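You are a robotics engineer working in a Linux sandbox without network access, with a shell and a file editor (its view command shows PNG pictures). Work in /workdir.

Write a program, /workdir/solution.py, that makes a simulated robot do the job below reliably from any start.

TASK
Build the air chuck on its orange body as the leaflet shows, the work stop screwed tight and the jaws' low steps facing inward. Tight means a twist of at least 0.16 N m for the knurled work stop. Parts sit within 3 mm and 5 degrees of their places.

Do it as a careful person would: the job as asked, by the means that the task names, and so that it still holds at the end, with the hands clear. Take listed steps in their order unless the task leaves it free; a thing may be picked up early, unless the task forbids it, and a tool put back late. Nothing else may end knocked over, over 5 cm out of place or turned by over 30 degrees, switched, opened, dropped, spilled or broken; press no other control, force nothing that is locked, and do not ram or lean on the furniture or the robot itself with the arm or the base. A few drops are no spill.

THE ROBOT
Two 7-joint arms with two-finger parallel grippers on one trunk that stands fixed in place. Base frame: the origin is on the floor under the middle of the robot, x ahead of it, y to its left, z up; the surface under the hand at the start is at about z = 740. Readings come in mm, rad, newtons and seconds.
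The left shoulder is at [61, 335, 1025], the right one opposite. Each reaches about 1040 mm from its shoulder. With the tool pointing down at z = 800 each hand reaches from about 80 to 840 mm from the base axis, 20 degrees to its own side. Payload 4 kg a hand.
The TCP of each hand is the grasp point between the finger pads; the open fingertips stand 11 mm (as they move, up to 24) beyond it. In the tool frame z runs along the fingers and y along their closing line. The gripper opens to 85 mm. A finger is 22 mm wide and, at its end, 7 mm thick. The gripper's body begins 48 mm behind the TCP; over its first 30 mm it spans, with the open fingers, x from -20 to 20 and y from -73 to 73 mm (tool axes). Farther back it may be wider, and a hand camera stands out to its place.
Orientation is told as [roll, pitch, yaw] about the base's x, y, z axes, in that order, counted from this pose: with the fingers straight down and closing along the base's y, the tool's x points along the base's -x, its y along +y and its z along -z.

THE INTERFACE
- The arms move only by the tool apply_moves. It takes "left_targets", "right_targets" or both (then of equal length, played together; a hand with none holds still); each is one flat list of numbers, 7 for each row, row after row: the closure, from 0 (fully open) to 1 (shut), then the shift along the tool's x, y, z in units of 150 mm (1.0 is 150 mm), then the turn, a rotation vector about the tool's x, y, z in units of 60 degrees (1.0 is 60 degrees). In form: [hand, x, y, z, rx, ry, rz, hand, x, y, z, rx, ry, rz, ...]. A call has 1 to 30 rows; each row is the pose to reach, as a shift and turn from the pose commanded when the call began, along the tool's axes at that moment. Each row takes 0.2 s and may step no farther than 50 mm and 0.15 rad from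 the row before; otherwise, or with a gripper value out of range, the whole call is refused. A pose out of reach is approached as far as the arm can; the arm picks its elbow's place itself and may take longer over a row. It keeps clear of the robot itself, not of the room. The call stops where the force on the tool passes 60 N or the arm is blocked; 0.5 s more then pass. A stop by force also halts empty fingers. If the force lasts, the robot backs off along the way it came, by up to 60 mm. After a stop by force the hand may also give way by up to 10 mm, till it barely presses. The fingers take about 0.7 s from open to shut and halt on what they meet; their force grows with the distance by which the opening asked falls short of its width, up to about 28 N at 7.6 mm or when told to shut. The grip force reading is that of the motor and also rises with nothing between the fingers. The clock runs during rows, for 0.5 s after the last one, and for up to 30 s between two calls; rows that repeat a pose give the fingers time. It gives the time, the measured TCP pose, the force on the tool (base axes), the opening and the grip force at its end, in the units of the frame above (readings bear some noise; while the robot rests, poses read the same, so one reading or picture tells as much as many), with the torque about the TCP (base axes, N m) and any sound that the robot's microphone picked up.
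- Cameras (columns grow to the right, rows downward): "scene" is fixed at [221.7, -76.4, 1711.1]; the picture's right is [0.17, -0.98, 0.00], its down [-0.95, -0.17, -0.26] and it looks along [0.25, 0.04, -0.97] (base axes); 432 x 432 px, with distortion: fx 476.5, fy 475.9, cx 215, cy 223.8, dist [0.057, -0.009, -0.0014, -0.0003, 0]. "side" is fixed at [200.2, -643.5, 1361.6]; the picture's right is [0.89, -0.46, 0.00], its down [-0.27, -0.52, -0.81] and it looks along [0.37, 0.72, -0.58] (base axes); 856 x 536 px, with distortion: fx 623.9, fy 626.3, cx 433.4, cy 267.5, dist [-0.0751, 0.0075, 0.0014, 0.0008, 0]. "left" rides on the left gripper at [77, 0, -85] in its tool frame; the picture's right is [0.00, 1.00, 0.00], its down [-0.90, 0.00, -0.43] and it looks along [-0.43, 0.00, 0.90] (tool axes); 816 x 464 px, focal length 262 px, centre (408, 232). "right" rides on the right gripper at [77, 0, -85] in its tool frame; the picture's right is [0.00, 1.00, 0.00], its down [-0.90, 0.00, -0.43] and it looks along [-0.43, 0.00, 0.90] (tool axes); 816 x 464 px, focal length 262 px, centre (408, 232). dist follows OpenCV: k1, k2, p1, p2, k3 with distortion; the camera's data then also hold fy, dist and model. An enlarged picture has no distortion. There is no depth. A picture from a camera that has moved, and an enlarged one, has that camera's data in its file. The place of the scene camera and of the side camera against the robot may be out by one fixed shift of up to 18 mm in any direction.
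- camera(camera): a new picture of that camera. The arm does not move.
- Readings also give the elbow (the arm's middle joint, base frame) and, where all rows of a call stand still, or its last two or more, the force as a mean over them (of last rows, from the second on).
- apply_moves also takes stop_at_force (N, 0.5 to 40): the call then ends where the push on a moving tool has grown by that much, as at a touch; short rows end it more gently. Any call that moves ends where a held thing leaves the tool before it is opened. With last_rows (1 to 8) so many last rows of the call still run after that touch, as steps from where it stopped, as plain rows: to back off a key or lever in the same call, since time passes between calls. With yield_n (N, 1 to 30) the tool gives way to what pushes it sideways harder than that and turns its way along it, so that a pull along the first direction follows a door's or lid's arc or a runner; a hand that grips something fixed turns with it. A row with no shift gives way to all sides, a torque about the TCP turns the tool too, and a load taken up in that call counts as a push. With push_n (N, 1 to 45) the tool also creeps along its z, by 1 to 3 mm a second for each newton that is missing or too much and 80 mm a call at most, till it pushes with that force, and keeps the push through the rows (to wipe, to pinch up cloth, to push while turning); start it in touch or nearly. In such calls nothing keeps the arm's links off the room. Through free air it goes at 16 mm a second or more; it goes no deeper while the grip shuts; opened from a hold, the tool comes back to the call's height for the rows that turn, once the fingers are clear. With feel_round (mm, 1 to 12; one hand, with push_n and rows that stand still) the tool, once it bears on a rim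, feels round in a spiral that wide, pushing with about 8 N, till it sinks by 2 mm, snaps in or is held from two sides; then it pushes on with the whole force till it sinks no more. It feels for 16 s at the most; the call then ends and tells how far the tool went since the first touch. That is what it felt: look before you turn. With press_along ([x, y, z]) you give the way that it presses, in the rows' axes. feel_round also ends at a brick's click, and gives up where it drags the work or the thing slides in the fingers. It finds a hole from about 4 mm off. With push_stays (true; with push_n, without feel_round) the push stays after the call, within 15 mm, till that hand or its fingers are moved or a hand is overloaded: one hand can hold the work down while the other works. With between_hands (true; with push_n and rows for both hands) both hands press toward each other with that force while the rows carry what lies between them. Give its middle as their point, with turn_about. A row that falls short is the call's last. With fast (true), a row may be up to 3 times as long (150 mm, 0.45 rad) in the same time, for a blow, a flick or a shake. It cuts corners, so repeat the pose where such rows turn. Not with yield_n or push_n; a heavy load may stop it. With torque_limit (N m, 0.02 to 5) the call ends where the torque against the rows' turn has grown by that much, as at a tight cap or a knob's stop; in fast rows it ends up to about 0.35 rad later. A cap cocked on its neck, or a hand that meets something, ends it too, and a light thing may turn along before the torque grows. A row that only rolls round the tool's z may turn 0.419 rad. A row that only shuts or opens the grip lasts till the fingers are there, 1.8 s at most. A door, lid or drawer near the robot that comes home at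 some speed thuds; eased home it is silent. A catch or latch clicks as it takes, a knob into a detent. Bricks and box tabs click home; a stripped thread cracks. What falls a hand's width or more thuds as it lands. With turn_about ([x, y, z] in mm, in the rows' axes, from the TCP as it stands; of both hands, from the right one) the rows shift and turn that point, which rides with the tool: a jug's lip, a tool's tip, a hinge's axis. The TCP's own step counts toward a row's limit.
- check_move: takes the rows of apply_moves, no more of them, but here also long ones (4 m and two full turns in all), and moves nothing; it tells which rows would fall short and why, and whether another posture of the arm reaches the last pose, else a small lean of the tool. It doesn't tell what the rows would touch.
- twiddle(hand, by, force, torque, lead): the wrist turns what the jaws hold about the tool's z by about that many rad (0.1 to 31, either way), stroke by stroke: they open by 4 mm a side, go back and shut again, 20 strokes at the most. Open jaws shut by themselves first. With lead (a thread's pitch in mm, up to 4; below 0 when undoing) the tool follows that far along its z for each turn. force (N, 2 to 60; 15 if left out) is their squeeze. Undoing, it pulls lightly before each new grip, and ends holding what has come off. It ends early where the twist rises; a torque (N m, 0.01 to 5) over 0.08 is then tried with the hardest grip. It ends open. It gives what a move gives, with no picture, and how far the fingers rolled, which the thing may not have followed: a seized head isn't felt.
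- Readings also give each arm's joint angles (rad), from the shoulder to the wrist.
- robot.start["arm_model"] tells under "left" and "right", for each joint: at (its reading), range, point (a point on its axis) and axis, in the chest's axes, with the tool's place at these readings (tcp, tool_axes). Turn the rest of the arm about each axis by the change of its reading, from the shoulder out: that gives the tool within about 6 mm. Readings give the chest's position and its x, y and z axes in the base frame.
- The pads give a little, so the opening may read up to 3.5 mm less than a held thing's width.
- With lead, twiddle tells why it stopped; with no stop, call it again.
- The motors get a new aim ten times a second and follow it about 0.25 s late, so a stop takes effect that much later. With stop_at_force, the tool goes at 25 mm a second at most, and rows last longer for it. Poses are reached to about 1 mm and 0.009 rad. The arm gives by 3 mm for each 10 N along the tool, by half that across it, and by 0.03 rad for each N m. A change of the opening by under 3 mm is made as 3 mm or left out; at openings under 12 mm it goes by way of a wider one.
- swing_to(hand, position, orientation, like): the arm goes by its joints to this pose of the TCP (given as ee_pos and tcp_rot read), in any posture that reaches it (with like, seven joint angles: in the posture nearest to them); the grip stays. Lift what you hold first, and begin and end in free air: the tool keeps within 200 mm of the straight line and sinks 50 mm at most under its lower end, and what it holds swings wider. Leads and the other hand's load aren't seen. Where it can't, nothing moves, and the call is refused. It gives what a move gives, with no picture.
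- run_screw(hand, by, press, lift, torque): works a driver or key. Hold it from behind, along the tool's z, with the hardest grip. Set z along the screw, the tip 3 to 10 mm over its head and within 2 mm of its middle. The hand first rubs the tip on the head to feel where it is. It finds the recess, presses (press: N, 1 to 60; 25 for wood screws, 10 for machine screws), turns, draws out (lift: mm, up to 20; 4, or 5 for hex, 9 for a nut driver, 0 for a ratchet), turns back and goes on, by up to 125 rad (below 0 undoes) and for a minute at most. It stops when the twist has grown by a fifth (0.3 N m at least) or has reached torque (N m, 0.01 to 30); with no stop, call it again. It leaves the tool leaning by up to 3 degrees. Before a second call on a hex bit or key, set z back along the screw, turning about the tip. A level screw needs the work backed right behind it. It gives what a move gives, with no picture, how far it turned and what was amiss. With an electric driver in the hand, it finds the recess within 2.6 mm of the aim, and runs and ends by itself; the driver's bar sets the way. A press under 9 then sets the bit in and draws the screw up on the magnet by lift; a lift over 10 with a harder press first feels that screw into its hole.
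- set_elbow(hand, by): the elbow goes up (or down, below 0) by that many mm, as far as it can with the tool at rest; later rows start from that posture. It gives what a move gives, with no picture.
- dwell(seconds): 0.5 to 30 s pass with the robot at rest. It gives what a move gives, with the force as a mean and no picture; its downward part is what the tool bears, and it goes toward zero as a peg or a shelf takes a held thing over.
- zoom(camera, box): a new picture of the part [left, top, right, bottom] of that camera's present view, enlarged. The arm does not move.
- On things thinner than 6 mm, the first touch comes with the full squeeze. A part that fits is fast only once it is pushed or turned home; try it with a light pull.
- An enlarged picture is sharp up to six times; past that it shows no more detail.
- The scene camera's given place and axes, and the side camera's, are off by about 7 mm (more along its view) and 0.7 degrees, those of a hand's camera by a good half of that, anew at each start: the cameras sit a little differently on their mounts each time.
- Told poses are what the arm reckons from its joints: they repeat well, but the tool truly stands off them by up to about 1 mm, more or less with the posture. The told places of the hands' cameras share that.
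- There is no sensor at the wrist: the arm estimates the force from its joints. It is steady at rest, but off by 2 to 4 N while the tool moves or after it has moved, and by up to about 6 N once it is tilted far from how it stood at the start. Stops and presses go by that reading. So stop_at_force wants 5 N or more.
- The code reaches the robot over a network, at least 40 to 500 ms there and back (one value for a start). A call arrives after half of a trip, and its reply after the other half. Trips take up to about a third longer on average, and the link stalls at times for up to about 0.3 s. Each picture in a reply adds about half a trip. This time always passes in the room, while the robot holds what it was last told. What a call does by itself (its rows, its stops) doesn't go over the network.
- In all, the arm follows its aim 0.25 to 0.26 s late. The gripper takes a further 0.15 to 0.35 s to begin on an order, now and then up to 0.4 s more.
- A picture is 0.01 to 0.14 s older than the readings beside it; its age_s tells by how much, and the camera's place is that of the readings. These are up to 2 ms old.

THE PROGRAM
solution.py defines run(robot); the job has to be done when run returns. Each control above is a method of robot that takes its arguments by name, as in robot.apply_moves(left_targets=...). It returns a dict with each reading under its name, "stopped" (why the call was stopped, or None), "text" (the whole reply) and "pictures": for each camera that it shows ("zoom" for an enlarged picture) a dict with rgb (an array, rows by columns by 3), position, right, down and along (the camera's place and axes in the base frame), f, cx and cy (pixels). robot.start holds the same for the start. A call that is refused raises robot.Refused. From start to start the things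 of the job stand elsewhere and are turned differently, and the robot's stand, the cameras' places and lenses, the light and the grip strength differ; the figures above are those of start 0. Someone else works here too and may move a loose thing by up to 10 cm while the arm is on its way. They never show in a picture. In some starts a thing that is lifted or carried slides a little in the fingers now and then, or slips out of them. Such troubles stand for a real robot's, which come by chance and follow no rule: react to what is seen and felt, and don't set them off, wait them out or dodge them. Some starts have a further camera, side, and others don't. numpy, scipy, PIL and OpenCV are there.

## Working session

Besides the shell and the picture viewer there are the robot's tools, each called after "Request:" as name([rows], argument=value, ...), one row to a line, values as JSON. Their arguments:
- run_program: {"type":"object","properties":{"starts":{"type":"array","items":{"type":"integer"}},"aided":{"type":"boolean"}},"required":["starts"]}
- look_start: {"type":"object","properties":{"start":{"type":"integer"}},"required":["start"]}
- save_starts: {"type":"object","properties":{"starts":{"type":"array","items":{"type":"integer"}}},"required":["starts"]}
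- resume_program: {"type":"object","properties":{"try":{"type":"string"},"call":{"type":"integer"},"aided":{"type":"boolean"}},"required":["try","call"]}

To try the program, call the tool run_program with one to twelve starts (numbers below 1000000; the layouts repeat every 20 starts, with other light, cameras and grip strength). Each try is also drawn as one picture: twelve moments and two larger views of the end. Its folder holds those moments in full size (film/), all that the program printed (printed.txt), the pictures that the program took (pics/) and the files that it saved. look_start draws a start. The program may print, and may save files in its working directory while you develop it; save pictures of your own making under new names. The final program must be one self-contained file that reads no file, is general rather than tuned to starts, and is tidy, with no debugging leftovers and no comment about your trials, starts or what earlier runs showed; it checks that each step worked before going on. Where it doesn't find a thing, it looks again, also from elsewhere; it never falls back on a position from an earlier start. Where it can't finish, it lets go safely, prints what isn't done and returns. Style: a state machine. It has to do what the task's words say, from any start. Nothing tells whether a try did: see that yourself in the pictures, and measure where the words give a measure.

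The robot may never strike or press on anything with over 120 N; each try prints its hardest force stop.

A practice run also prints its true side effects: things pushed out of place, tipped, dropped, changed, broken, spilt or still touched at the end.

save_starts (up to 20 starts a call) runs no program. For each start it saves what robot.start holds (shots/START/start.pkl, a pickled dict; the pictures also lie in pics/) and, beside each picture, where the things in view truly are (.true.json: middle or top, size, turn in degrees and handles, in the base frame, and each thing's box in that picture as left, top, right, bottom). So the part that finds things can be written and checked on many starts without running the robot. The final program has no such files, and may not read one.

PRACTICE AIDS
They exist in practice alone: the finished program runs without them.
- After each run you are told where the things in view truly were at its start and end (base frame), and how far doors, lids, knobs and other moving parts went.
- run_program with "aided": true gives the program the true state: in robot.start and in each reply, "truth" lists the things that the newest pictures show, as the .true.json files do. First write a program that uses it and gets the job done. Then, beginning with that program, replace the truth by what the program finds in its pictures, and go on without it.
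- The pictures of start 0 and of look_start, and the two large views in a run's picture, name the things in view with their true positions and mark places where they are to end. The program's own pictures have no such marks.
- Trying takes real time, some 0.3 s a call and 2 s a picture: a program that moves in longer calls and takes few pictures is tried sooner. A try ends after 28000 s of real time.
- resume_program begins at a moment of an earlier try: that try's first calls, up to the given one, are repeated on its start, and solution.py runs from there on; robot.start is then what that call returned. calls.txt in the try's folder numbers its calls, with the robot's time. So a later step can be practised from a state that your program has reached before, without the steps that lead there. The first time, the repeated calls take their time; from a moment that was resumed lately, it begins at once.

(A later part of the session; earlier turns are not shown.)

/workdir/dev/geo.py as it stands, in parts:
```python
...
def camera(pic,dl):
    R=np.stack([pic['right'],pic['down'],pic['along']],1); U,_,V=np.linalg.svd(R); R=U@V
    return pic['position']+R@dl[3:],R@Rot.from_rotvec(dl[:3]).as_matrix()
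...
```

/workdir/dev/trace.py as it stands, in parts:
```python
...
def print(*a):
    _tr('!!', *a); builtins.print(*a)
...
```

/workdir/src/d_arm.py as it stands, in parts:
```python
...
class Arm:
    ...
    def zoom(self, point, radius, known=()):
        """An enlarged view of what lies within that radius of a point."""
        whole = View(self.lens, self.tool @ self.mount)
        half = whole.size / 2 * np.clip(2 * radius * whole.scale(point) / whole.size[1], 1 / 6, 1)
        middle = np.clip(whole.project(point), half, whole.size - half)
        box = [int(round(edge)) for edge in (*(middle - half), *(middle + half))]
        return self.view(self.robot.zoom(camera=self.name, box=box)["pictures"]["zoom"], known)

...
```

```bash
cd /workdir && sed -n '/^def gripper/,/^# ---/p' src/b_shapes.py | head -90; sed -n '/^def tip_reach/,/^$/p' src/b_shapes.py; grep -n "stopped in row 1[234]" runs/029_start113/trace.txt | grep "^[0-9]*:   r" | cut -c1-130 | head -8; grep -n "13[0-9]\.[0-9] s" runs/029_start113/calls.txt; ls runs/029_start113/film
```

```text
def gripper(opening):
    """The gripper's bulk, in the tool frame."""
    tip, half = tip_reach(opening), opening / 2
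    prisms = [Prism(-130, -48, 40, 40)]
    for side in (-1, 1):
        prisms += [Prism(tip - 37.5, tip, 11, 3.5, y=side * (half + 3.5)),
                   Prism(tip - 40, tip - 7, 8, 6, y=side * (half + 12)),
                   Prism(-70, tip - 42, 20, (76 - half) / 2, y=side * (76 + half) / 2)]
    return Shape("gripper", prisms, spacing=20)


@lru_cache
def hand_points(opening):
    """Points all over the fingers, the gripper, its camera and the wrist, in the tool frame."""
    def section(x0, x1, y0, y1, z):
        corners = np.array([(x0, y0, z), (x1, y0, z), (x1, y1, z), (x0, y1, z)])
        spacing = 4 if z > -30 else 12
        return np.vstack([corners] + [segment(corners[i - 1], corners[i], spacing)[:, :3] for i in range(4)])

    tip, half = tip_reach(opening), opening / 2
    depths = 0, 7, 10, 25, 42, 55, tip + 48         # a finger's sections, from its tip on
    widths = 11, 11, 11, 11, 14, 20, 20
    backs = 7, 7, 12, 16, 24, 38, 73 - half
    finger = np.vstack([section(-np.interp(depth, depths, widths), np.interp(depth, depths, widths),
                                half, half + np.interp(depth, depths, backs), tip - depth)
                        for depth in (*range(0, 42, 4), 48, 55, tip + 48)])
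    return np.vstack([finger, finger * (1, -1, 1), section(-20, 20, -73, 73, -78),
                      *[section(55, 96, -22, 22, z) for z in (-74, -100)],
                      *[Prism(0, 0, 45).outline(0, z, 14)[:, :3] for z in range(-80, -320, -20)]])


def finger_pads(opening):
    """The clean edges of the two pads, in the tool frame."""
    tip, width, corner = tip_reach(opening), 10.97, 1.34
    rear, edges = tip - 37.4, []
    for side in (-1, 1):
        face, layer, back = (side * (opening / 2 + y) for y in (0.06, 1.63, 6.68))
        edges += [segment((width, y, rear), (width, y, tip - 5), 1) for y in (face, layer, back)]
        edges += [segment((width, layer, rear), (width, back, rear), 0.5),
                  segment((width - corner, face, tip - corner), (width - corner, back, tip - corner), 0.5),
                  segment((6, face, tip), (-6, face, tip), 1),
                  segment((-width, face, rear), (-width, face, tip - 5), 1),
                  segment((-width, face, rear), (width, face, rear), 1)]
    return Wire(np.vstack(edges))


class Wire:
    """Edges that are always in sight."""
    radius, spacing = 20, 1

    def __init__(self, edges):
        self.rims, self.middle = edges, edges[:, :3].mean(0)

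    def edges(self, eye, thin=1):
        return self.rims[::thin]


def tip_reach(opening):
    """How far the fingertips stand beyond the TCP: the fingers swing on 57 mm links."""
    return np.sqrt(57.15 ** 2 - (opening / 2 - 6) ** 2) - 32.6

106:   r t134.6 [473.1  79.3 776.3] yaw-0.783 lean [644. 637.] w 25.5 0.1 F [-0.8, 0.1, -2.5] q [ 0.07  1.36 -0.8   1.06 -0.06  1.
131:   r t179.1 [473.6  78.5 776.6] yaw-0.790 lean [644. 640.] w 24.8 0.0 F [-0.3, -0.2, -3.5] q [ 0.05  1.39 -0.89  1.05  0.03  1
156:   r t227.2 [474.4  78.9 776.8] yaw-0.785 lean [647. 644.] w 24.8 0.0 F [-0.5, -0.5, -2.9] q [ 0.03  1.43 -0.97  1.04  0.12  1
181:   r t274.9 [472.1  79.1 776.2] yaw-0.787 lean [642. 636.] w 24.8 0.0 F [0.4, 0.0, -1.2] q [ 0.01  1.45 -1.03  1.06  0.19  1.2
206:   r t319.9 [473.6  79.7 776.3] yaw-0.782 lean [642. 642.] w 24.8 0.1 F [-0.8, 0.6, 0.1] q [ 0.    1.48 -1.1   1.04  0.26  1.2
237:   r t373.3 [473.6  78.7 776.8] yaw-0.790 lean [646. 642.] w 24.8 0.0 F [-0.2, 0.8, -2.1] q [-0.01  1.5  -1.16  1.05  0.33  1.
262:   r t422.1 [474.6  79.1 776.7] yaw-0.784 lean [644. 644.] w 24.8 0.1 F [-0.8, 0.7, -1.8] q [-0.02  1.53 -1.23  1.04  0.4   1.
291:   r t470.4 [473.2  80.2 776.5] yaw-0.790 lean [647. 639.] w 24.8 0.0 F [-0.1, 0.6, -1.0] q [-0.03  1.56 -1.28  1.05  0.47  1.
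53:53 131.5 s apply_moves
54:54 134.6 s apply_moves
55:55 135.6 s apply_moves
56:56 137.1 s apply_moves
57:57 138.5 s apply_moves
00_0s.png
01_22s.png
02_51s.png
03_76s.png
04_130s.png
05_174s.png
06_241s.png
07_308s.png
08_407s.png
09_517s.png
10_659s.png
11_796s.png
```

```bash
cd /workdir && sed -n '/^PISTON/,/^TOP_JAW/p;/^BODY/,/^PISTON/p' src/b_shapes.py | head -40; cat > solution.py <<'EOF'
import numpy as np
from PIL import Image
def run(robot):
    r = robot.start
    print(r['text'])
    for cam, box in (('scene', [110, 100, 330, 320]), ('side', None), ('right', None)):
        try:
            p = robot.zoom(camera=cam, box=box)['pictures']['zoom'] if box else robot.camera(camera=cam)['pictures'][cam]
            Image.fromarray(p['rgb']).save('see_%s.png' % cam)
        except robot.Refused as e: print(e)
    # left hand looks from the side
    print(robot.swing_to(hand='left', position=[400, 230, 900], orientation=[-0.5, -0.3, -0.6], like=[0.2, 0.3, 0, 1.6, 0, 1.3, 2.6])['text'][-300:])
    Image.fromarray(robot.camera(camera='left')['pictures']['left']['rgb']).save('see_left.png')
    for k in range(3):
        r = robot.apply_moves(right_targets=[0.7, 0, 0, 1.5 / 150, 0, 0, 0] * 4)
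        print(r['right_ee_pos'], r['right_ft_force'], r['right_moment'], r['stopped'])
EOF
```

```text
BODY = Shape("orange body", [
    Prism(0, 10.15, 70.85), Prism(10.15, 46, 57.77, top=0.8), Prism(46, 77.25, 4.08, top=1.05),
    Prism(30.05, 46, 15.9, top=0.85, hole=True),
    *threefold(z0=30.1, z1=46, hx=15.94, hy=10.26, x=JAW_CIRCLE, top=0.87, hole=True)], TAU / 3, 2.6)
PISTON = Shape("piston", [
PISTON = Shape("piston", [
    Prism(0, 15.85, 15.58, top=0.4, bottom=0.85), Prism(15.85, 37, 9.99, top=0.4),
    Prism(0, 37, 4.33, top=0.4, bottom=0.8, hole=True)], 0,
    lines=[Prism(0, 0, 15.58).outline(0, z, 1.3) for z in (6.5, 9.4)])
MASTER_JAW = Shape("master jaw", [
    Prism(0, 15.63, 15.59, 10, top=0.4, bottom=0.8), Prism(15.63, 30, 12, 7, top=0.8),
    *[Prism(30, 38, 2.51, x=x, top=0.9) for x in (-7, 7)]], np.pi)
COVER = Shape("cover", [
    Prism(0, 5.1, 57.85, top=0.4, bottom=0.4), Prism(5.1, 24, 16.9, top=0.4),
    Prism(0, 24, 10.39, top=0.35, bottom=0.8, hole=True),
    *threefold(z0=0, z1=5.1, hx=12.5, hy=7.52, x=JAW_CIRCLE, top=0.35, bottom=0.8, hole=True)], TAU / 3, 2.2)
WORK_STOP = Shape("work stop", [
    Prism(0, 3, 11), Prism(3, 14, 16, top=0.45, bottom=0.45),
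    Prism(0, 14, 4.32, top=0.42, bottom=0.8, hole=True)], 0)
TOP_JAW = Shape("top jaw", [                     # the high step is toward +x
```

Request:
resume_program(try="029_start113", call=54, aided=true)

```text
start 113: the program ran to its end; ended at 146 s after 8 calls; force stops 0; side effects: none; picture: runs/030_start113/film.png
truly, at the start (base frame, mm): chuck piston middle [414.0, 139.0, 759.0], turned -10.0 degrees; chuck cover middle [448.0, -4.0, 752.0], turned -76.0 degrees; master jaw middle [666.0, -125.0, 759.0], turned -52.0 degrees; stepped top jaw middle [588.0, -158.0, 760.0], turned -59.0 degrees; master jaw middle [725.0, -306.0, 759.0], turned -138.0 degrees; stepped top jaw middle [593.0, -235.0, 760.0], turned 8.0 degrees; master jaw middle [632.0, 118.0, 759.0], turned 81.0 degrees; stepped top jaw middle [705.0, -222.0, 760.0], turned 115.0 degrees; knurled work stop middle [590.0, 230.0, 747.0], turned 125.0 degrees; soft jaw pack middle [465.0, 422.0, 750.0], turned -4.0 degrees; brown sample mailer right inner wall middle [450.0, 521.0, 741.0], turned to 0.0 degrees (shut 90.0, open 0.0); brown sample mailer right wall top middle [450.0, 554.0, 741.0], turned to 0.0 degrees (shut 90.0, open 0.0)
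truly, at the end (base frame, mm): chuck piston middle [446.0, 107.0, 754.0], turned 57.0 degrees; chuck cover middle [448.0, -4.0, 752.0], turned -76.0 degrees; master jaw middle [666.0, -125.0, 759.0], turned -52.0 degrees; stepped top jaw middle [588.0, -158.0, 760.0], turned -59.0 degrees; master jaw middle [725.0, -306.0, 759.0], turned -138.0 degrees; stepped top jaw middle [593.0, -235.0, 760.0], turned 8.0 degrees; master jaw middle [632.0, 118.0, 759.0], turned 81.0 degrees; stepped top jaw middle [705.0, -222.0, 760.0], turned 115.0 degrees; knurled work stop middle [590.0, 230.0, 747.0], turned 125.0 degrees; soft jaw pack middle [465.0, 422.0, 750.0], turned -4.0 degrees; brown sample mailer right inner wall middle [450.0, 521.0, 741.0], turned to 0.0 degrees (shut 90.0, open 0.0); brown sample mailer right wall top middle [450.0, 554.0, 741.0], turned to 0.0 degrees (shut 90.0, open 0.0); air chuck leaflet middle [836.0, -23.0, 873.0], turned -90.0 degrees; brown sample mailer right outer wall middle [450.0, 588.0, 741.0], turned to -0.0 degrees (shut 90.0, open 0.0); brown sample mailer right front ear middle [364.0, 597.0, 741.0], turned to -0.0 degrees (shut 90.0, open 0.0); brown sample mailer right back ear middle [535.0, 597.0, 741.0], turned to 0.0 degrees (shut 90.0, open 0.0)
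truly, parts that move: brown sample mailer right inner wall turns from 90 (shut) to 0 (open) degrees: 0 at the start, 0 to 0 on the way, 0 at the end; brown sample mailer right wall top turns from 90 (shut) to 0 (open) degrees: 0 at the start, 0 to 0 on the way, 0 at the end; brown sample mailer right outer wall turns from 90 (shut) to 0 (open) degrees: -0 at the start, -0 to -0 on the way, -0 at the end; brown sample mailer right front ear turns from 90 (shut) to 0 (open) degrees: -0 at the start, -0 to -0 on the way, -0 at the end; brown sample mailer right back ear turns from 90 (shut) to 0 (open) degrees: 0 at the start, 0 to 0 on the way, 0 at the end
clock: 134.6
left_ee_pos: [400.2, 399.7, 1030.1]
left_tcp_rot: [-0.002, -0.002, 0.689]
left_ft_force: [0.5, -0.3, 0.3]
left_moment: [0.06, 0.05, 0.07]
left_grip_width: 26.0
left_grip_force: 0.2
left_joint angles: [-0.195, 0.119, 0.014, 1.787, -0.003, 1.236, 2.663]
left_elbow: [108.1, 345.2, 1443.2]
right_ee_pos: [473.0, 79.4, 776.4]
right_tcp_rot: [0.011, 0.906, -0.779]
right_ft_force: [-0.8, 0.1, -2.5]
right_moment: [0.33, -0.13, -0.19]
right_grip_width: 25.5
right_grip_force: 0.0
right_joint angles: [0.068, 1.361, -0.803, 1.063, -0.063, 1.192, 1.948]
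right_elbow: [469.7, -308.9, 1117.0]
right joints allow a turn about the tool's z of: [5.585, -1.571]
chest position: [-0.0, -0.0, 1025.0]
chest axes: [[1.0, 0.0, 0.0], [0.0, 1.0, 0.0], [0.0, 0.0, 1.0]]
stopped in row 12 (right hand): the force on the tool changed by as much as was asked; the commanded pose now lies on the row's line, as far along as the tool got
 0.1, -2.6]
right_moment: [0.34, -0.08, -0.09]
right_grip_width: 25.5
right_grip_force: 0.0
right_joint angles: [0.066, 1.361, -0.805, 1.065, -0.063, 1.192, 1.95]
right_elbow: [469.7, -309.9, 1117.1]
chest position: [-0.0, -0.0, 1025.0]
chest axes: [[1.0, 0.0, 0.0], [0.0, 1.0, 0.0], [0.0, 0.0, 1.0]]
[473.1, 78.3, 776.0] [-0.2, -1.0, -1.3] [0.21, -0.18, -0.15] None
[472.7, 78.6, 775.6] [0.2, -1.6, 0.3] [0.07, -0.36, -0.14] None
[472.5, 79.3, 775.2] [0.4, -1.8, 1.4] [0.0, -0.44, -0.16] None
```

```bash
cd /workdir; ls; ls runs | tail -20; ls runs/030_start113; wc -l src/*.py
```

```text
dev
pics
runs
shots
solution.py
src
start0
tmp
022_start106
022_start107
022_start108
022_start109
022_start110
022_start111
023_start109
029_start104
029_start109
029_start113
029_start114
029_start115
029_start116
029_start117
029_start118
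029_start139
029_start147
029_start172
029_start189
030_start113
calls.txt
film
film.png
pics
printed.txt
see_left.png
see_right.png
see_scene.png
see_side.png
solution.py
  104 src/a_head.py
  239 src/b_shapes.py
  319 src/c_vision.py
  199 src/d_arm.py
  297 src/e_plan.py
  464 src/f_job.py
 1622 total
```

```bash
cd /workdir; cat src/a_head.py src/b_shapes.py
```

```text
"""Builds the air chuck: piston, master jaws, cover, work stop, top jaws.

Every part is found by fitting its edge model to pictures of the hand cameras, measured again
between the fingers, set down under a force limit and checked in its place.  A part that was
moved or has slipped out is looked for again and, where it lies on its side, stood up first.
Lengths are in mm, angles in rad, and a pose is a 4 x 4 matrix in the base frame.
"""
from contextlib import suppress
from dataclasses import dataclass, replace
from functools import cached_property, lru_cache
from itertools import chain, islice, product

import cv2
import numpy as np
from scipy.ndimage import maximum_filter
from scipy.spatial.transform import Rotation

TAU = 2 * np.pi
QUARTER = TAU / 4


# ------------------------------------------------------------------------------------- poses

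def pose(position=(0, 0, 0), turn=(0, 0, 0)):
    """Pose from a position and a rotation vector."""
    result = np.eye(4)
    result[:3, :3] = cv2.Rodrigues(np.array(turn, float))[0]
    result[:3, 3] = position
    return result


def upright(x, y, z, yaw=0.0):
    return pose((x, y, z), (0, 0, yaw))


def spin(angle):
    return pose(turn=(0, 0, angle))


def pitch(angle):
    return pose(turn=(0, angle, 0))


def inverse(frame):
    return np.linalg.inv(frame)


def apply(frame, points):
    return np.asarray(points, float) @ frame[:3, :3].T + frame[:3, 3]


def shifted(frame, by):
    return pose(by) @ frame


def raised(frame, by):
    return shifted(frame, (0, 0, by))


def turned(frame, turn, about):
    """The pose turned by a rotation vector about a point."""
    return pose(about, turn) @ pose(-np.asarray(about, float)) @ frame


def between(one, other, share):
    step = inverse(one) @ other
    return one @ pose(share * step[:3, 3], share * turn_of(step))


def close(one, other, distance, angle):
    step = inverse(one) @ other
    return norm(step[:3, 3]) < distance and norm(turn_of(step)) < angle


def turn_of(frame):
    return Rotation.from_matrix(frame[:3, :3]).as_rotvec()


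def yaw_of(frame):
    """Twist about the vertical of a pose that is not upside down."""
    return np.arctan2(frame[1, 0] - frame[0, 1], frame[0, 0] + frame[1, 1])


def tilt_of(frame):
    return np.arccos(np.clip(frame[2, 2], -1, 1))


def lean_of(frame):
    """The rotation vector that tips the vertical into the pose's z."""
    return unit(np.array([-frame[1, 2], frame[0, 2], 0])) * tilt_of(frame)


def wrap(angle, period=TAU):
    return (angle + period / 2) % period - period / 2


def norm(vector):
    return float(np.linalg.norm(vector))


def unit(vectors):
    return vectors / np.maximum(np.linalg.norm(vectors, axis=-1, keepdims=True), 1e-9)


# ------------------------------------------------------------------------------------ shapes

def segment(start, end, spacing):
    """Points along a straight edge, each followed by its tangent."""
    start, end = np.array(start, float), np.array(end, float)
    count = max(2, int(norm(end - start) / spacing))
    points = start + np.outer(np.arange(1, count + 1) / (count + 1), end - start)
    return np.hstack([points, np.tile(unit(end - start), (count, 1))])


@dataclass
class Prism:
    """An upright box (half sizes hx, hy) or cylinder (radius hx), or a hole of that form."""
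    z0: float
    z1: float
    hx: float
    hy: float = None
    x: float = 0.0
    y: float = 0.0
    top: float = 0.0        # chamfers
    bottom: float = 0.0
    hole: bool = False
    turn: float = 0.0       # about the shape's axis

    def __post_init__(self):
        self.frame = spin(self.turn) @ pose((self.x, self.y, 0))
        self.unframe = inverse(self.frame)

    def distance(self, points):
        """Signed distance, negative inside."""
        x, y, z = np.moveaxis(apply(self.unframe, points), -1, 0)
        if self.hy is None:
            side = np.hypot(x, y) - self.hx
        else:
            side = np.maximum(abs(x) - self.hx, abs(y) - self.hy)
        bevel = np.maximum(0, np.maximum(z - self.z1 + self.top, self.z0 + self.bottom - z))
        if self.hole:
            return np.maximum(side - bevel, np.maximum(z - self.z1 - 0.5, self.z0 - z - self.bottom))
        return np.maximum(side + bevel, np.maximum(z - self.z1, self.z0 - z))

    def placed(self, edges):
        return np.hstack([apply(self.frame, edges[:, :3]), edges[:, 3:] @ self.frame[:3, :3].T])

    def outline(self, grow, z, spacing):
        hx = self.hx + grow
        if self.hy is None:
            angle = np.linspace(0, TAU, max(16, int(TAU * hx / spacing)), endpoint=False)
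            cos, sin = np.cos(angle), np.sin(angle)
            return self.placed(np.c_[hx * cos, hx * sin, z + 0 * cos, -sin, cos, 0 * cos])
        hy = self.hy + grow
        corners = [(hx, hy, z), (-hx, hy, z), (-hx, -hy, z), (hx, -hy, z)]
        return self.placed(np.vstack([segment(corners[i - 1], corners[i], spacing) for i in range(4)]))

    def rims(self, spacing):
        sign = 1 if self.hole else -1
        levels = {(0, self.z1 - self.top), (sign * self.top, self.z1),
                  (0, self.z0 + self.bottom), (sign * self.bottom, self.z0)}
        return np.vstack([self.outline(grow, z, spacing) for grow, z in sorted(levels)])

    def sides(self, eye, spacing):
        """The upright edges of a box, or the outline of a cylinder as seen from the eye."""
        if self.hy is None:
            ex, ey, _ = apply(self.unframe, eye)
            half = np.arccos(min(1, self.hx / max(np.hypot(ex, ey), 1e-6)))
            angles = np.arctan2(ey, ex) + np.array([-half, half])
            feet = self.hx * np.c_[np.cos(angles), np.sin(angles)]
        else:
            feet = [(i * self.hx, j * self.hy) for i in (-1, 1) for j in (-1, 1)]
        return self.placed(np.vstack([segment((*foot, self.z0 + self.bottom), (*foot, self.z1 - self.top), spacing)
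                                      for foot in feet]))

    def hides(self, points, eye, margin):
        """Which points have this prism, grown sideways by the margin, between them and the eye."""
        start = apply(self.unframe, points)
        way = apply(self.unframe, eye) - start
        way[abs(way) < 1e-9] = 1e-9
        slabs = [(2, self.z0, self.z1)]
        near, far = np.zeros(len(start)), np.ones(len(start))
        if self.hy is None:
            length = (way[:, :2] ** 2).sum(1)
            middle = -(start[:, :2] * way[:, :2]).sum(1) / length
            square = middle ** 2 - ((start[:, :2] ** 2).sum(1) - (self.hx + margin) ** 2) / length
            half = np.sqrt(np.maximum(square, 0))
            near, far = np.maximum(near, middle - half), np.minimum(far, middle + half)
        else:
            slabs += [(0, -self.hx - margin, self.hx + margin), (1, -self.hy - margin, self.hy + margin)]
        for axis, low, high in slabs:
            a, b = (low - start[:, axis]) / way[:, axis], (high - start[:, axis]) / way[:, axis]
            near, far = np.maximum(near, np.minimum(a, b)), np.minimum(far, np.maximum(a, b))
        return (far - near) * np.linalg.norm(way, axis=1) > 1.2


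class Shape:
    """A thing made of prisms, with the edges that a camera sees on it."""
    SIGHT = np.r_[0.4, 0.8, 1.3, np.arange(2, 12, 1.0), np.arange(12, 70, 2.0)]

    def __init__(self, name, prisms, period=TAU, spacing=1.3, lines=()):
        self.name, self.period, self.spacing = name, period, spacing     # period 0: round
        self.solids = [prism for prism in prisms if not prism.hole]
        self.holes = [prism for prism in prisms if prism.hole]
        rims = np.vstack([prism.rims(spacing) for prism in prisms] + list(lines))
        self.rims = rims[self.on_an_edge(rims[:, :3])]
        self.points = self.rims[:, :3]
        self.height = max(prism.z1 for prism in self.solids)
        self.middle = np.array([0, 0, self.height / 2])
        self.radius = np.linalg.norm(self.points - self.middle, axis=1).max()

    def distance(self, points):
        result = np.min([prism.distance(points) for prism in self.solids], axis=0)
        for hole in self.holes:
            result = np.maximum(result, -hole.distance(points))
        return result

    def on_an_edge(self, points):
        """Leaves out the rims that lie buried where two prisms meet."""
        around = points[:, None] + 0.15 * np.vstack([np.eye(3), -np.eye(3)])
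        distance = self.distance(around)
        return (distance.max(1) > 0.05) & (distance.min(1) < 0.05)

    def edges(self, eye, thin=1):
        """Points and tangents of the edges that the shape does not hide from the eye itself."""
        edges = np.vstack([self.rims] + [prism.sides(eye, self.spacing) for prism in self.solids])[::thin]
        sight = edges[:, None, :3] + unit(eye - edges[:, :3])[:, None] * self.SIGHT[:, None]
        return edges[self.distance(sight).min(1) > -0.06]

    def turns(self, step):
        """Turns about its axis that cover all looks of the shape."""
        return np.arange(0, (self.period or step) - 0.01, step)

    def aligned(self, frame, like):
        """Of the poses in which the shape looks as in the frame, the one nearest to another pose."""
        turn = yaw_of(inverse(frame) @ like)
        return frame @ spin(turn - wrap(turn, self.period) if self.period else turn)

    def attitudes(self, tilts, step=QUARTER):
        """The shape tipped by each of the tilts, to sides that are a step apart, at all yaws."""
        for tilt in tilts:
            if np.sin(tilt) < 0.01:
                yield from (spin(yaw) @ pitch(tilt) for yaw in self.turns(0.2))
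            else:
                yield from (spin(yaw) @ pitch(tilt) @ spin(side)
                            for yaw, side in product(np.arange(0, TAU, 0.22), self.turns(step)))

    def resting(self, attitude, spot):
        """The pose in that attitude with the middle above the spot and the lowest point level with it."""
        under = np.r_[apply(attitude, self.middle)[:2], apply(attitude, self.points)[:, 2].min()]
        return shifted(attitude, spot - under)


def threefold(**prism):
    return [Prism(turn=k * TAU / 3, **prism) for k in range(3)]


JAW_CIRCLE = 37.9           # radius of the middles of the pockets
BODY = Shape("orange body", [
    Prism(0, 10.15, 70.85), Prism(10.15, 46, 57.77, top=0.8), Prism(46, 77.25, 4.08, top=1.05),
    Prism(30.05, 46, 15.9, top=0.85, hole=True),
    *threefold(z0=30.1, z1=46, hx=15.94, hy=10.26, x=JAW_CIRCLE, top=0.87, hole=True)], TAU / 3, 2.6)
PISTON = Shape("piston", [
    Prism(0, 15.85, 15.58, top=0.4, bottom=0.85), Prism(15.85, 37, 9.99, top=0.4),
    Prism(0, 37, 4.33, top=0.4, bottom=0.8, hole=True)], 0,
    lines=[Prism(0, 0, 15.58).outline(0, z, 1.3) for z in (6.5, 9.4)])
MASTER_JAW = Shape("master jaw", [
    Prism(0, 15.63, 15.59, 10, top=0.4, bottom=0.8), Prism(15.63, 30, 12, 7, top=0.8),
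    *[Prism(30, 38, 2.51, x=x, top=0.9) for x in (-7, 7)]], np.pi)
COVER = Shape("cover", [
    Prism(0, 5.1, 57.85, top=0.4, bottom=0.4), Prism(5.1, 24, 16.9, top=0.4),
    Prism(0, 24, 10.39, top=0.35, bottom=0.8, hole=True),
    *threefold(z0=0, z1=5.1, hx=12.5, hy=7.52, x=JAW_CIRCLE, top=0.35, bottom=0.8, hole=True)], TAU / 3, 2.2)
WORK_STOP = Shape("work stop", [
    Prism(0, 3, 11), Prism(3, 14, 16, top=0.45, bottom=0.45),
    Prism(0, 14, 4.32, top=0.42, bottom=0.8, hole=True)], 0)
TOP_JAW = Shape("top jaw", [                     # the high step is toward +x
    Prism(0, 26, 20, 9, top=0.4, bottom=0.8), Prism(26, 40, 5.31, 8.6, x=14.27, top=0.6),
    *[Prism(0, 26, 2.74, x=x, top=0.42, bottom=0.8, hole=True) for x in (-9.98, 4)]])


def tip_reach(opening):
    """How far the fingertips stand beyond the TCP: the fingers swing on 57 mm links."""
    return np.sqrt(57.15 ** 2 - (opening / 2 - 6) ** 2) - 32.6


def gripper(opening):
    """The gripper's bulk, in the tool frame."""
    tip, half = tip_reach(opening), opening / 2
    prisms = [Prism(-130, -48, 40, 40)]
    for side in (-1, 1):
        prisms += [Prism(tip - 37.5, tip, 11, 3.5, y=side * (half + 3.5)),
                   Prism(tip - 40, tip - 7, 8, 6, y=side * (half + 12)),
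                   Prism(-70, tip - 42, 20, (76 - half) / 2, y=side * (76 + half) / 2)]
    return Shape("gripper", prisms, spacing=20)


@lru_cache
def hand_points(opening):
    """Points all over the fingers, the gripper, its camera and the wrist, in the tool frame."""
    def section(x0, x1, y0, y1, z):
        corners = np.array([(x0, y0, z), (x1, y0, z), (x1, y1, z), (x0, y1, z)])
        spacing = 4 if z > -30 else 12
        return np.vstack([corners] + [segment(corners[i - 1], corners[i], spacing)[:, :3] for i in range(4)])

    tip, half = tip_reach(opening), opening / 2
    depths = 0, 7, 10, 25, 42, 55, tip + 48         # a finger's sections, from its tip on
    widths = 11, 11, 11, 11, 14, 20, 20
    backs = 7, 7, 12, 16, 24, 38, 73 - half
    finger = np.vstack([section(-np.interp(depth, depths, widths), np.interp(depth, depths, widths),
                                half, half + np.interp(depth, depths, backs), tip - depth)
                        for depth in (*range(0, 42, 4), 48, 55, tip + 48)])
    return np.vstack([finger, finger * (1, -1, 1), section(-20, 20, -73, 73, -78),
                      *[section(55, 96, -22, 22, z) for z in (-74, -100)],
                      *[Prism(0, 0, 45).outline(0, z, 14)[:, :3] for z in range(-80, -320, -20)]])


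def finger_pads(opening):
    """The clean edges of the two pads, in the tool frame."""
    tip, width, corner = tip_reach(opening), 10.97, 1.34
    rear, edges = tip - 37.4, []
    for side in (-1, 1):
        face, layer, back = (side * (opening / 2 + y) for y in (0.06, 1.63, 6.68))
        edges += [segment((width, y, rear), (width, y, tip - 5), 1) for y in (face, layer, back)]
        edges += [segment((width, layer, rear), (width, back, rear), 0.5),
                  segment((width - corner, face, tip - corner), (width - corner, back, tip - corner), 0.5),
                  segment((6, face, tip), (-6, face, tip), 1),
                  segment((-width, face, rear), (-width, face, tip - 5), 1),
                  segment((-width, face, rear), (width, face, rear), 1)]
    return Wire(np.vstack(edges))


class Wire:
    """Edges that are always in sight."""
    radius, spacing = 20, 1

    def __init__(self, edges):
        self.rims, self.middle = edges, edges[:, :3].mean(0)

    def edges(self, eye, thin=1):
        return self.rims[::thin]
```

```bash
cd /workdir; cat src/e_plan.py
```

```text
# ---------------------------------------------------------------------------------- planning

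@dataclass
class Kind:
    """A kind of part and how it is put in."""
    shape: Shape
    width: float        # between the pads
    tips: float         # fingertips above the part's foot
    grips: int          # ways round in which the fingers take it
    seats: list         # in the body's frame
    lead: float         # how far above its seat the part meets the chuck
    hover: float        # how far above its seat it waits for the last look


def jaw_seats(radius, height):
    return [spin(k * TAU / 3) @ pose((radius, 0, height)) for k in range(3)]


KINDS = [Kind(PISTON, 20, 19.5, 12, [upright(0, 0, 30)], 47.3, 62),
         Kind(MASTER_JAW, 14, 18.5, 2, jaw_seats(JAW_CIRCLE, 30), 16, 32),
         Kind(COVER, 33.8, 15.5, 6, [upright(0, 0, 46)], 21, 46),
         Kind(WORK_STOP, 32, 3.5, 12, [upright(0, 0, 70)], 7.3, 22),
         Kind(TOP_JAW, 18, 9, 2, jaw_seats(JAW_CIRCLE + 3, 60), 8, 36)]


class Bench:
    """What is known of the table and the things on it."""

    def __init__(self):
        self.table = 740.0
        self.body = None
        self.loose = []
        self.refuted = []           # fits that a closer look did not bear out
        self.seated = {}            # (index of the kind, index of the seat): fit
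        self.plain = np.zeros((len(TableMap.XS), len(TableMap.YS)), bool)       # seen to hold nothing unknown

    @property
    def step(self):
        """The index of the first kind that still has a free seat."""
        return next((step for step in range(len(KINDS)) if self.free_seats(step)), None)

    @property
    def kind(self):
        return KINDS[self.step]

    def free_seats(self, step):
        return [seat for seat in range(len(KINDS[step].seats)) if (step, seat) not in self.seated]

    def chuck(self):
        return [self.body, *self.seated.values()] if self.body else []

    def things(self, but=None):
        return [thing for thing in self.chuck() + self.loose if thing is not but]

    def missing(self):
        """The shapes of which fewer are known than the chuck still needs."""
        return [kind.shape for step, kind in enumerate(KINDS)
                if sum(part.shape is kind.shape for part in self.loose) < len(self.free_seats(step))]

    def taken(self, part):
        """Whether a loose part is already known in its place."""
        return any(norm(other.middle - part.middle) <= 14 for other in self.loose)

    def note(self, part):
        self.loose = [other for other in self.loose if norm(other.middle - part.middle) > 14] + [part]

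    def forget(self, point, radius):
        self.loose = [part for part in self.loose if norm((part.middle - point)[:2]) > radius]

    def standing(self, part):
        return tilt_of(part.pose) < 0.05 and part.pose[2, 3] < self.table + 5

    def plausible(self, part):
        """Whether a fit is good enough to be a loose part.  It needs to be better for a fallen part
        far from the chuck, and where one like it has been refuted."""
        def like(others, distance):
            return any(other.shape is part.shape and norm(other.middle - part.middle) < distance for other in others)

        doubt = 0 if self.standing(part) else norm(part.middle - self.body.middle) / 2500
        least = max(SEEN + doubt, SURE * like(self.refuted, 25))
        return part.score > least and not like(self.seated.values(), 8)

    def on_chuck(self, part):
        return np.linalg.norm((part.points - self.body.middle)[:, :2], axis=1).min() < BODY.solids[1].hx

    def room(self, points, but=None):
        """How near the points come to any thing."""
        return min(thing.distance(points) for thing in self.things(but))

    def clearance(self, part):
        """How far a part is from the table and the chuck; negative where it sinks into them."""
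        return min(part.points[:, 2].min() - self.table, *[thing.distance(part.points) for thing in self.chuck()])

    def bears(self, part):
        return abs(self.clearance(part)) < 4

    def settled(self, part, eye):
        """The part's pose, moved along the line of sight till it rests on something."""
        for _ in range(12):
            gap = self.clearance(part)
            if -2 < gap < 0.3:
                break
            part = Fit(part.shape, shifted(part.pose, (gap + 1) * unit(part.middle - eye)))
        return part.pose

    def props(self, spot, size):
        """Whether something is near enough for a part at that spot to lean on it."""
        return any(norm((thing.middle - spot)[:2]) < thing.shape.radius + size for thing in self.things())

    def skyline(self, points):
        """How high anything may stand under each of the points."""
        heights = np.full(len(points), self.table + 40)
        for thing in self.things():
            over = np.linalg.norm(points[:, :2] - thing.middle[:2], axis=1) < thing.shape.radius + 12
            heights[over] = np.maximum(heights[over], thing.points[:, 2].max())
        return heights


@dataclass
class Move:
    """Taking one part with one hand, to a seat or (seat None) to a spot on the table."""
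    arm: Arm
    part: Fit
    grip: np.ndarray            # the tool in the part's frame
    width: float                # between the pads
    margin: float               # room for each finger
    cost: float
    goal: np.ndarray = None
    seat: int = None
    exact: bool = True          # the pads lie on two faces, so the part keeps its attitude
    tries: int = 0

    @property
    def grasp(self):
        return self.part.pose @ self.grip

    @property
    def held(self):
        return Fit(self.part.shape, self.arm.tool @ inverse(self.grip))

    def holds(self):
        fits = -5 < self.arm.opening - self.width < 2.5 if self.exact else self.arm.opening > 3
        return self.arm.asked == SHUT and fits

    def attitude(self, quarters):
        """The part tipped from upright by so many quarter turns about the closing line, which lies level."""
        return pitch(-quarters * QUARTER) @ spin(-np.arctan2(-self.grip[0, 1], self.grip[1, 1]))

    def above_goal(self, height):
        """The tool's pose with the part that high above its goal: along a seat's axis, or straight up."""
        if self.seat is None:
            return raised(self.goal @ self.grip, height)
        return self.goal @ pose((0, 0, height)) @ self.grip

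    def gap(self):
        """How far the held part is above its goal."""
        return self.held.pose[2, 3] - self.goal[2, 3]


class Planner:
    """Finds and ranks the ways to bring a part nearer to its seat."""
    STEEPEST = 0.95             # slant of the tool

    def __init__(self, bench, arms):
        self.bench, self.arms = bench, arms
        self.unknown, self.inland = TableMap.depth(~bench.plain), TableMap.depth(bench.plain)

    def moves(self, parts):
        """Yields moves straight to a seat first, then those that stand a part up or bring it within reach."""
        yield from sorted((move for part in parts for move in self.seatings(part)), key=lambda move: move.cost)
        for ways in (self.regrips, self.pinches):
            pickups = sorted((found for part in parts for found in ways(part)), key=lambda found: found[0].cost)
            for pickup, attitude in islice(pickups, 60):
                yield from islice(self.set_downs(pickup, attitude), 2)

    def judge(self, arm, tool, width, part, lift=45):
        """The cost of a pose of the hand, infinite if it can't be taken, and the room round the hand."""
        if slant_of(tool) > self.STEEPEST or not (arm.reaches(tool) and arm.reaches(raised(tool, lift))):
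            return np.inf, 0
        points = apply(tool, hand_points(round(width)))
        heights = points[:, 2] - self.bench.table
        room = self.bench.room(points, but=part) if heights.min() > 1.5 else 0
        if room > 1 and slant_of(tool) > 0.1:       # a slanted hand comes and goes along its fingers
            room = min(room, *[self.bench.room(points - by * tool[:3, 2], but=part) for by in (20, 42, 65)])
        overhang = max(0, (self.unknown[TableMap.cells(points)] - 0.4 * heights).max())
        return (0.5 * max(0, 12 - room) + overhang / 3 + arm.strain(tool) if room > 1 else np.inf), room

    def pickups(self, part, grip, width):
        for arm in self.arms:
            cost, room = self.judge(arm, part.pose @ grip, width, part)
            if cost < np.inf:
                yield Move(arm, part, grip, width, float(np.clip(room / 2, 2, 6)), cost)

    @staticmethod
    def carriage(move, goal):
        """The cost of the way from where the part is to its goal."""
        winding = abs(move.arm.twist(goal @ move.grip) - move.arm.twist(move.grasp))
        return 0.25 * winding + norm((goal - move.part.pose)[:2, 3]) / 300

    def seatings(self, part):
        bench, kind = self.bench, self.bench.kind
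        goals = [(seat, bench.body.pose @ kind.seats[seat] @ spin(turn)) for seat in bench.free_seats(bench.step)
                 for turn in np.arange(0, TAU - 0.01, kind.shape.period or TAU / 12)]
        goals = [(seat, goal) for seat, goal in goals if in_seat(part, goal, kind)] or goals
        for turn in np.arange(kind.grips) * TAU / kind.grips:
            grip = pointing_down(0, 0, kind.tips + tip_reach(kind.width), turn)
            for move, (seat, goal) in product(self.pickups(part, grip, kind.width), goals):
                cost, _ = self.judge(move.arm, goal @ grip, kind.width, part, kind.hover + 8)
                if cost < np.inf:
                    yield replace(move, goal=goal, seat=seat, cost=move.cost + cost + self.carriage(move, goal))

    @staticmethod
    def faces(part):
        """Yields the pairs of faces that the pads can take: their middle, their distance and points all over one."""
        level = np.arctan2(part.pose[2, 1], part.pose[2, 0])
        for prism in part.shape.solids:
            if prism.hy is None:
                sides = [(level + k * TAU / 12, prism.hx, 4) for k in range(12)]
            else:
                sides = [(k * QUARTER, *[(prism.hy, prism.hx), (prism.hx, prism.hy)][k % 2]) for k in range(4)]
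            rise = (prism.z1 - prism.z0) / 2
            for turn, half, breadth in sides:
                site = prism.frame @ upright(0, 0, prism.z0 + rise, turn)
                if 6 < half < 30 and abs((part.pose @ site)[2, 1]) < 0.75:
                    face = list(product(np.arange(0.5 - breadth, breadth), [0], np.arange(0.5 - rise, rise)))
                    yield site, 2 * half, apply(site, face)

    def regrips(self, part):
        """Yields pickups by two faces, each with an attitude in which it can set the part down."""
        shape = part.shape
        for (site, width, face), angle in product(self.faces(part), np.arange(-24, 24) * TAU / 48):
            if slant_of(part.pose @ site @ pitch(angle) @ DOWN) > self.STEEPEST:
                continue
            tip, best = tip_reach(width), {}
            for depth, aside in product((10, 6, 3, 1, -1, -3), (0, -3, 3, -7, 7)):
                grip = site @ pitch(angle) @ DOWN @ pose((aside, 0, depth - tip))
                x, _, z = apply(inverse(grip), face).T
                area = np.sum((abs(x) < 10) & (z < tip - 1))
                hand = apply(grip, hand_points(round(width + 3)))
                if area < 35 or Fit(shape, np.eye(4)).distance(hand) < 0.9:
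                    continue
                for move, quarters in product(self.pickups(part, grip, width), range(-2, 3)):
                    slant = abs(angle - quarters * QUARTER)
                    lowest = apply(shape.resting(move.attitude(quarters), np.zeros(3)), hand)[:, 2].min()
                    cost = move.cost + 100 * abs(quarters) + 4 * slant + 600 / area + 6 / max(lowest, 1)
                    key = move.arm, quarters
                    if slant < self.STEEPEST and lowest > 1.5 and (key not in best or cost < best[key].cost):
                        best[key] = replace(move, cost=cost)
            yield from ((move, move.attitude(quarters)) for (_, quarters), move in best.items())

    def pinches(self, part):
        """Yields pickups from above by whatever stands out, for a part that offers no two faces."""
        points = part.points
        for yaw, depth in product(np.arange(24) * TAU / 24, (22, 16, 10)):
            tips = points[:, 2].max() - depth
            upper = points[points[:, 2] > tips]
            site = upright(*upper.mean(0)[:2], tips, yaw)
            x, y, _ = apply(inverse(site), upper).T
            y = y[abs(x) < 13]
            if len(y) and np.ptp(y) < OPEN - 14:
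                grip = inverse(part.pose) @ site @ pointing_down(0, y.min() + np.ptp(y) / 2, tip_reach(np.ptp(y)))
                for move in self.pickups(part, grip, np.ptp(y)):
                    yield replace(move, exact=False, cost=move.cost + move.width - depth), pose(turn=turn_of(part.pose))

    def clear_spots(self, part, arms):
        """The roomiest spots on the table that the arms reach with ease."""
        bench = self.bench
        spots = np.stack(np.meshgrid(TableMap.XS[::6], TableMap.YS[::6], bench.table, indexing="ij"), -1)[:, :, 0]
        gaps = [np.linalg.norm(spots - thing.middle, axis=2) - thing.shape.radius for thing in bench.things(part)]
        gaps = np.min(gaps + [self.inland[::6, ::6]], axis=0) - part.shape.radius
        merit = np.minimum(gaps, 90) + 200 - np.linalg.norm(spots - (part.middle + bench.body.middle) / 2, axis=2) / 8
        for arm in arms:
            merit -= np.maximum(0, abs(np.linalg.norm((spots - arm.shoulder)[..., :2], axis=2) - 490) - 130)
        return [spot for spot, _ in islice(peaks(merit * (gaps > 8), spots, 0, lambda _: 45), 8)]

    def set_downs(self, move, attitude):
        """The ways to set a held part on the table, the best first for the hand that takes it next."""
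        shape, slant, found = move.part.shape, attitude[0, 2] * QUARTER / 2, []
        nearest = min(self.arms, key=lambda arm: norm(arm.shoulder - self.bench.body.middle))
        taker = nearest if tilt_of(attitude) < 0.01 else move.arm
        for spot, yaw in product(self.clear_spots(move.part, (move.arm, taker)), np.arange(16) * TAU / 16):
            goal = shape.resting(spin(yaw) @ attitude, spot)
            cost, _ = self.judge(move.arm, goal @ move.grip, move.width, move.part)
            if cost < np.inf and not close(shape.aligned(goal, move.part.pose), move.part.pose, 30, 0.15):
                retake = upright(*spot[:2], spot[2] + 20, yaw) @ pitch(slant) @ backed(DOWN, tip_reach(move.width))
                later = min(self.judge(taker, retake @ spin(turn), move.width, move.part)[0] for turn in (0, np.pi))
                cost += min(later, 60) + self.carriage(move, goal)
                found.append(replace(move, goal=goal, seat=None, cost=cost))
        return sorted(found, key=lambda move: move.cost)


def in_seat(part, goal, kind):
    """Whether a part stands in that seat, or straight above it on what leads into it."""
    miss = inverse(goal) @ kind.shape.aligned(part.pose, goal)
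    return norm(miss[:2, 3]) < 2.5 and miss[2, 3] < kind.lead + 2 and tilt_of(miss) < 0.07 and abs(yaw_of(miss)) < 0.07
```

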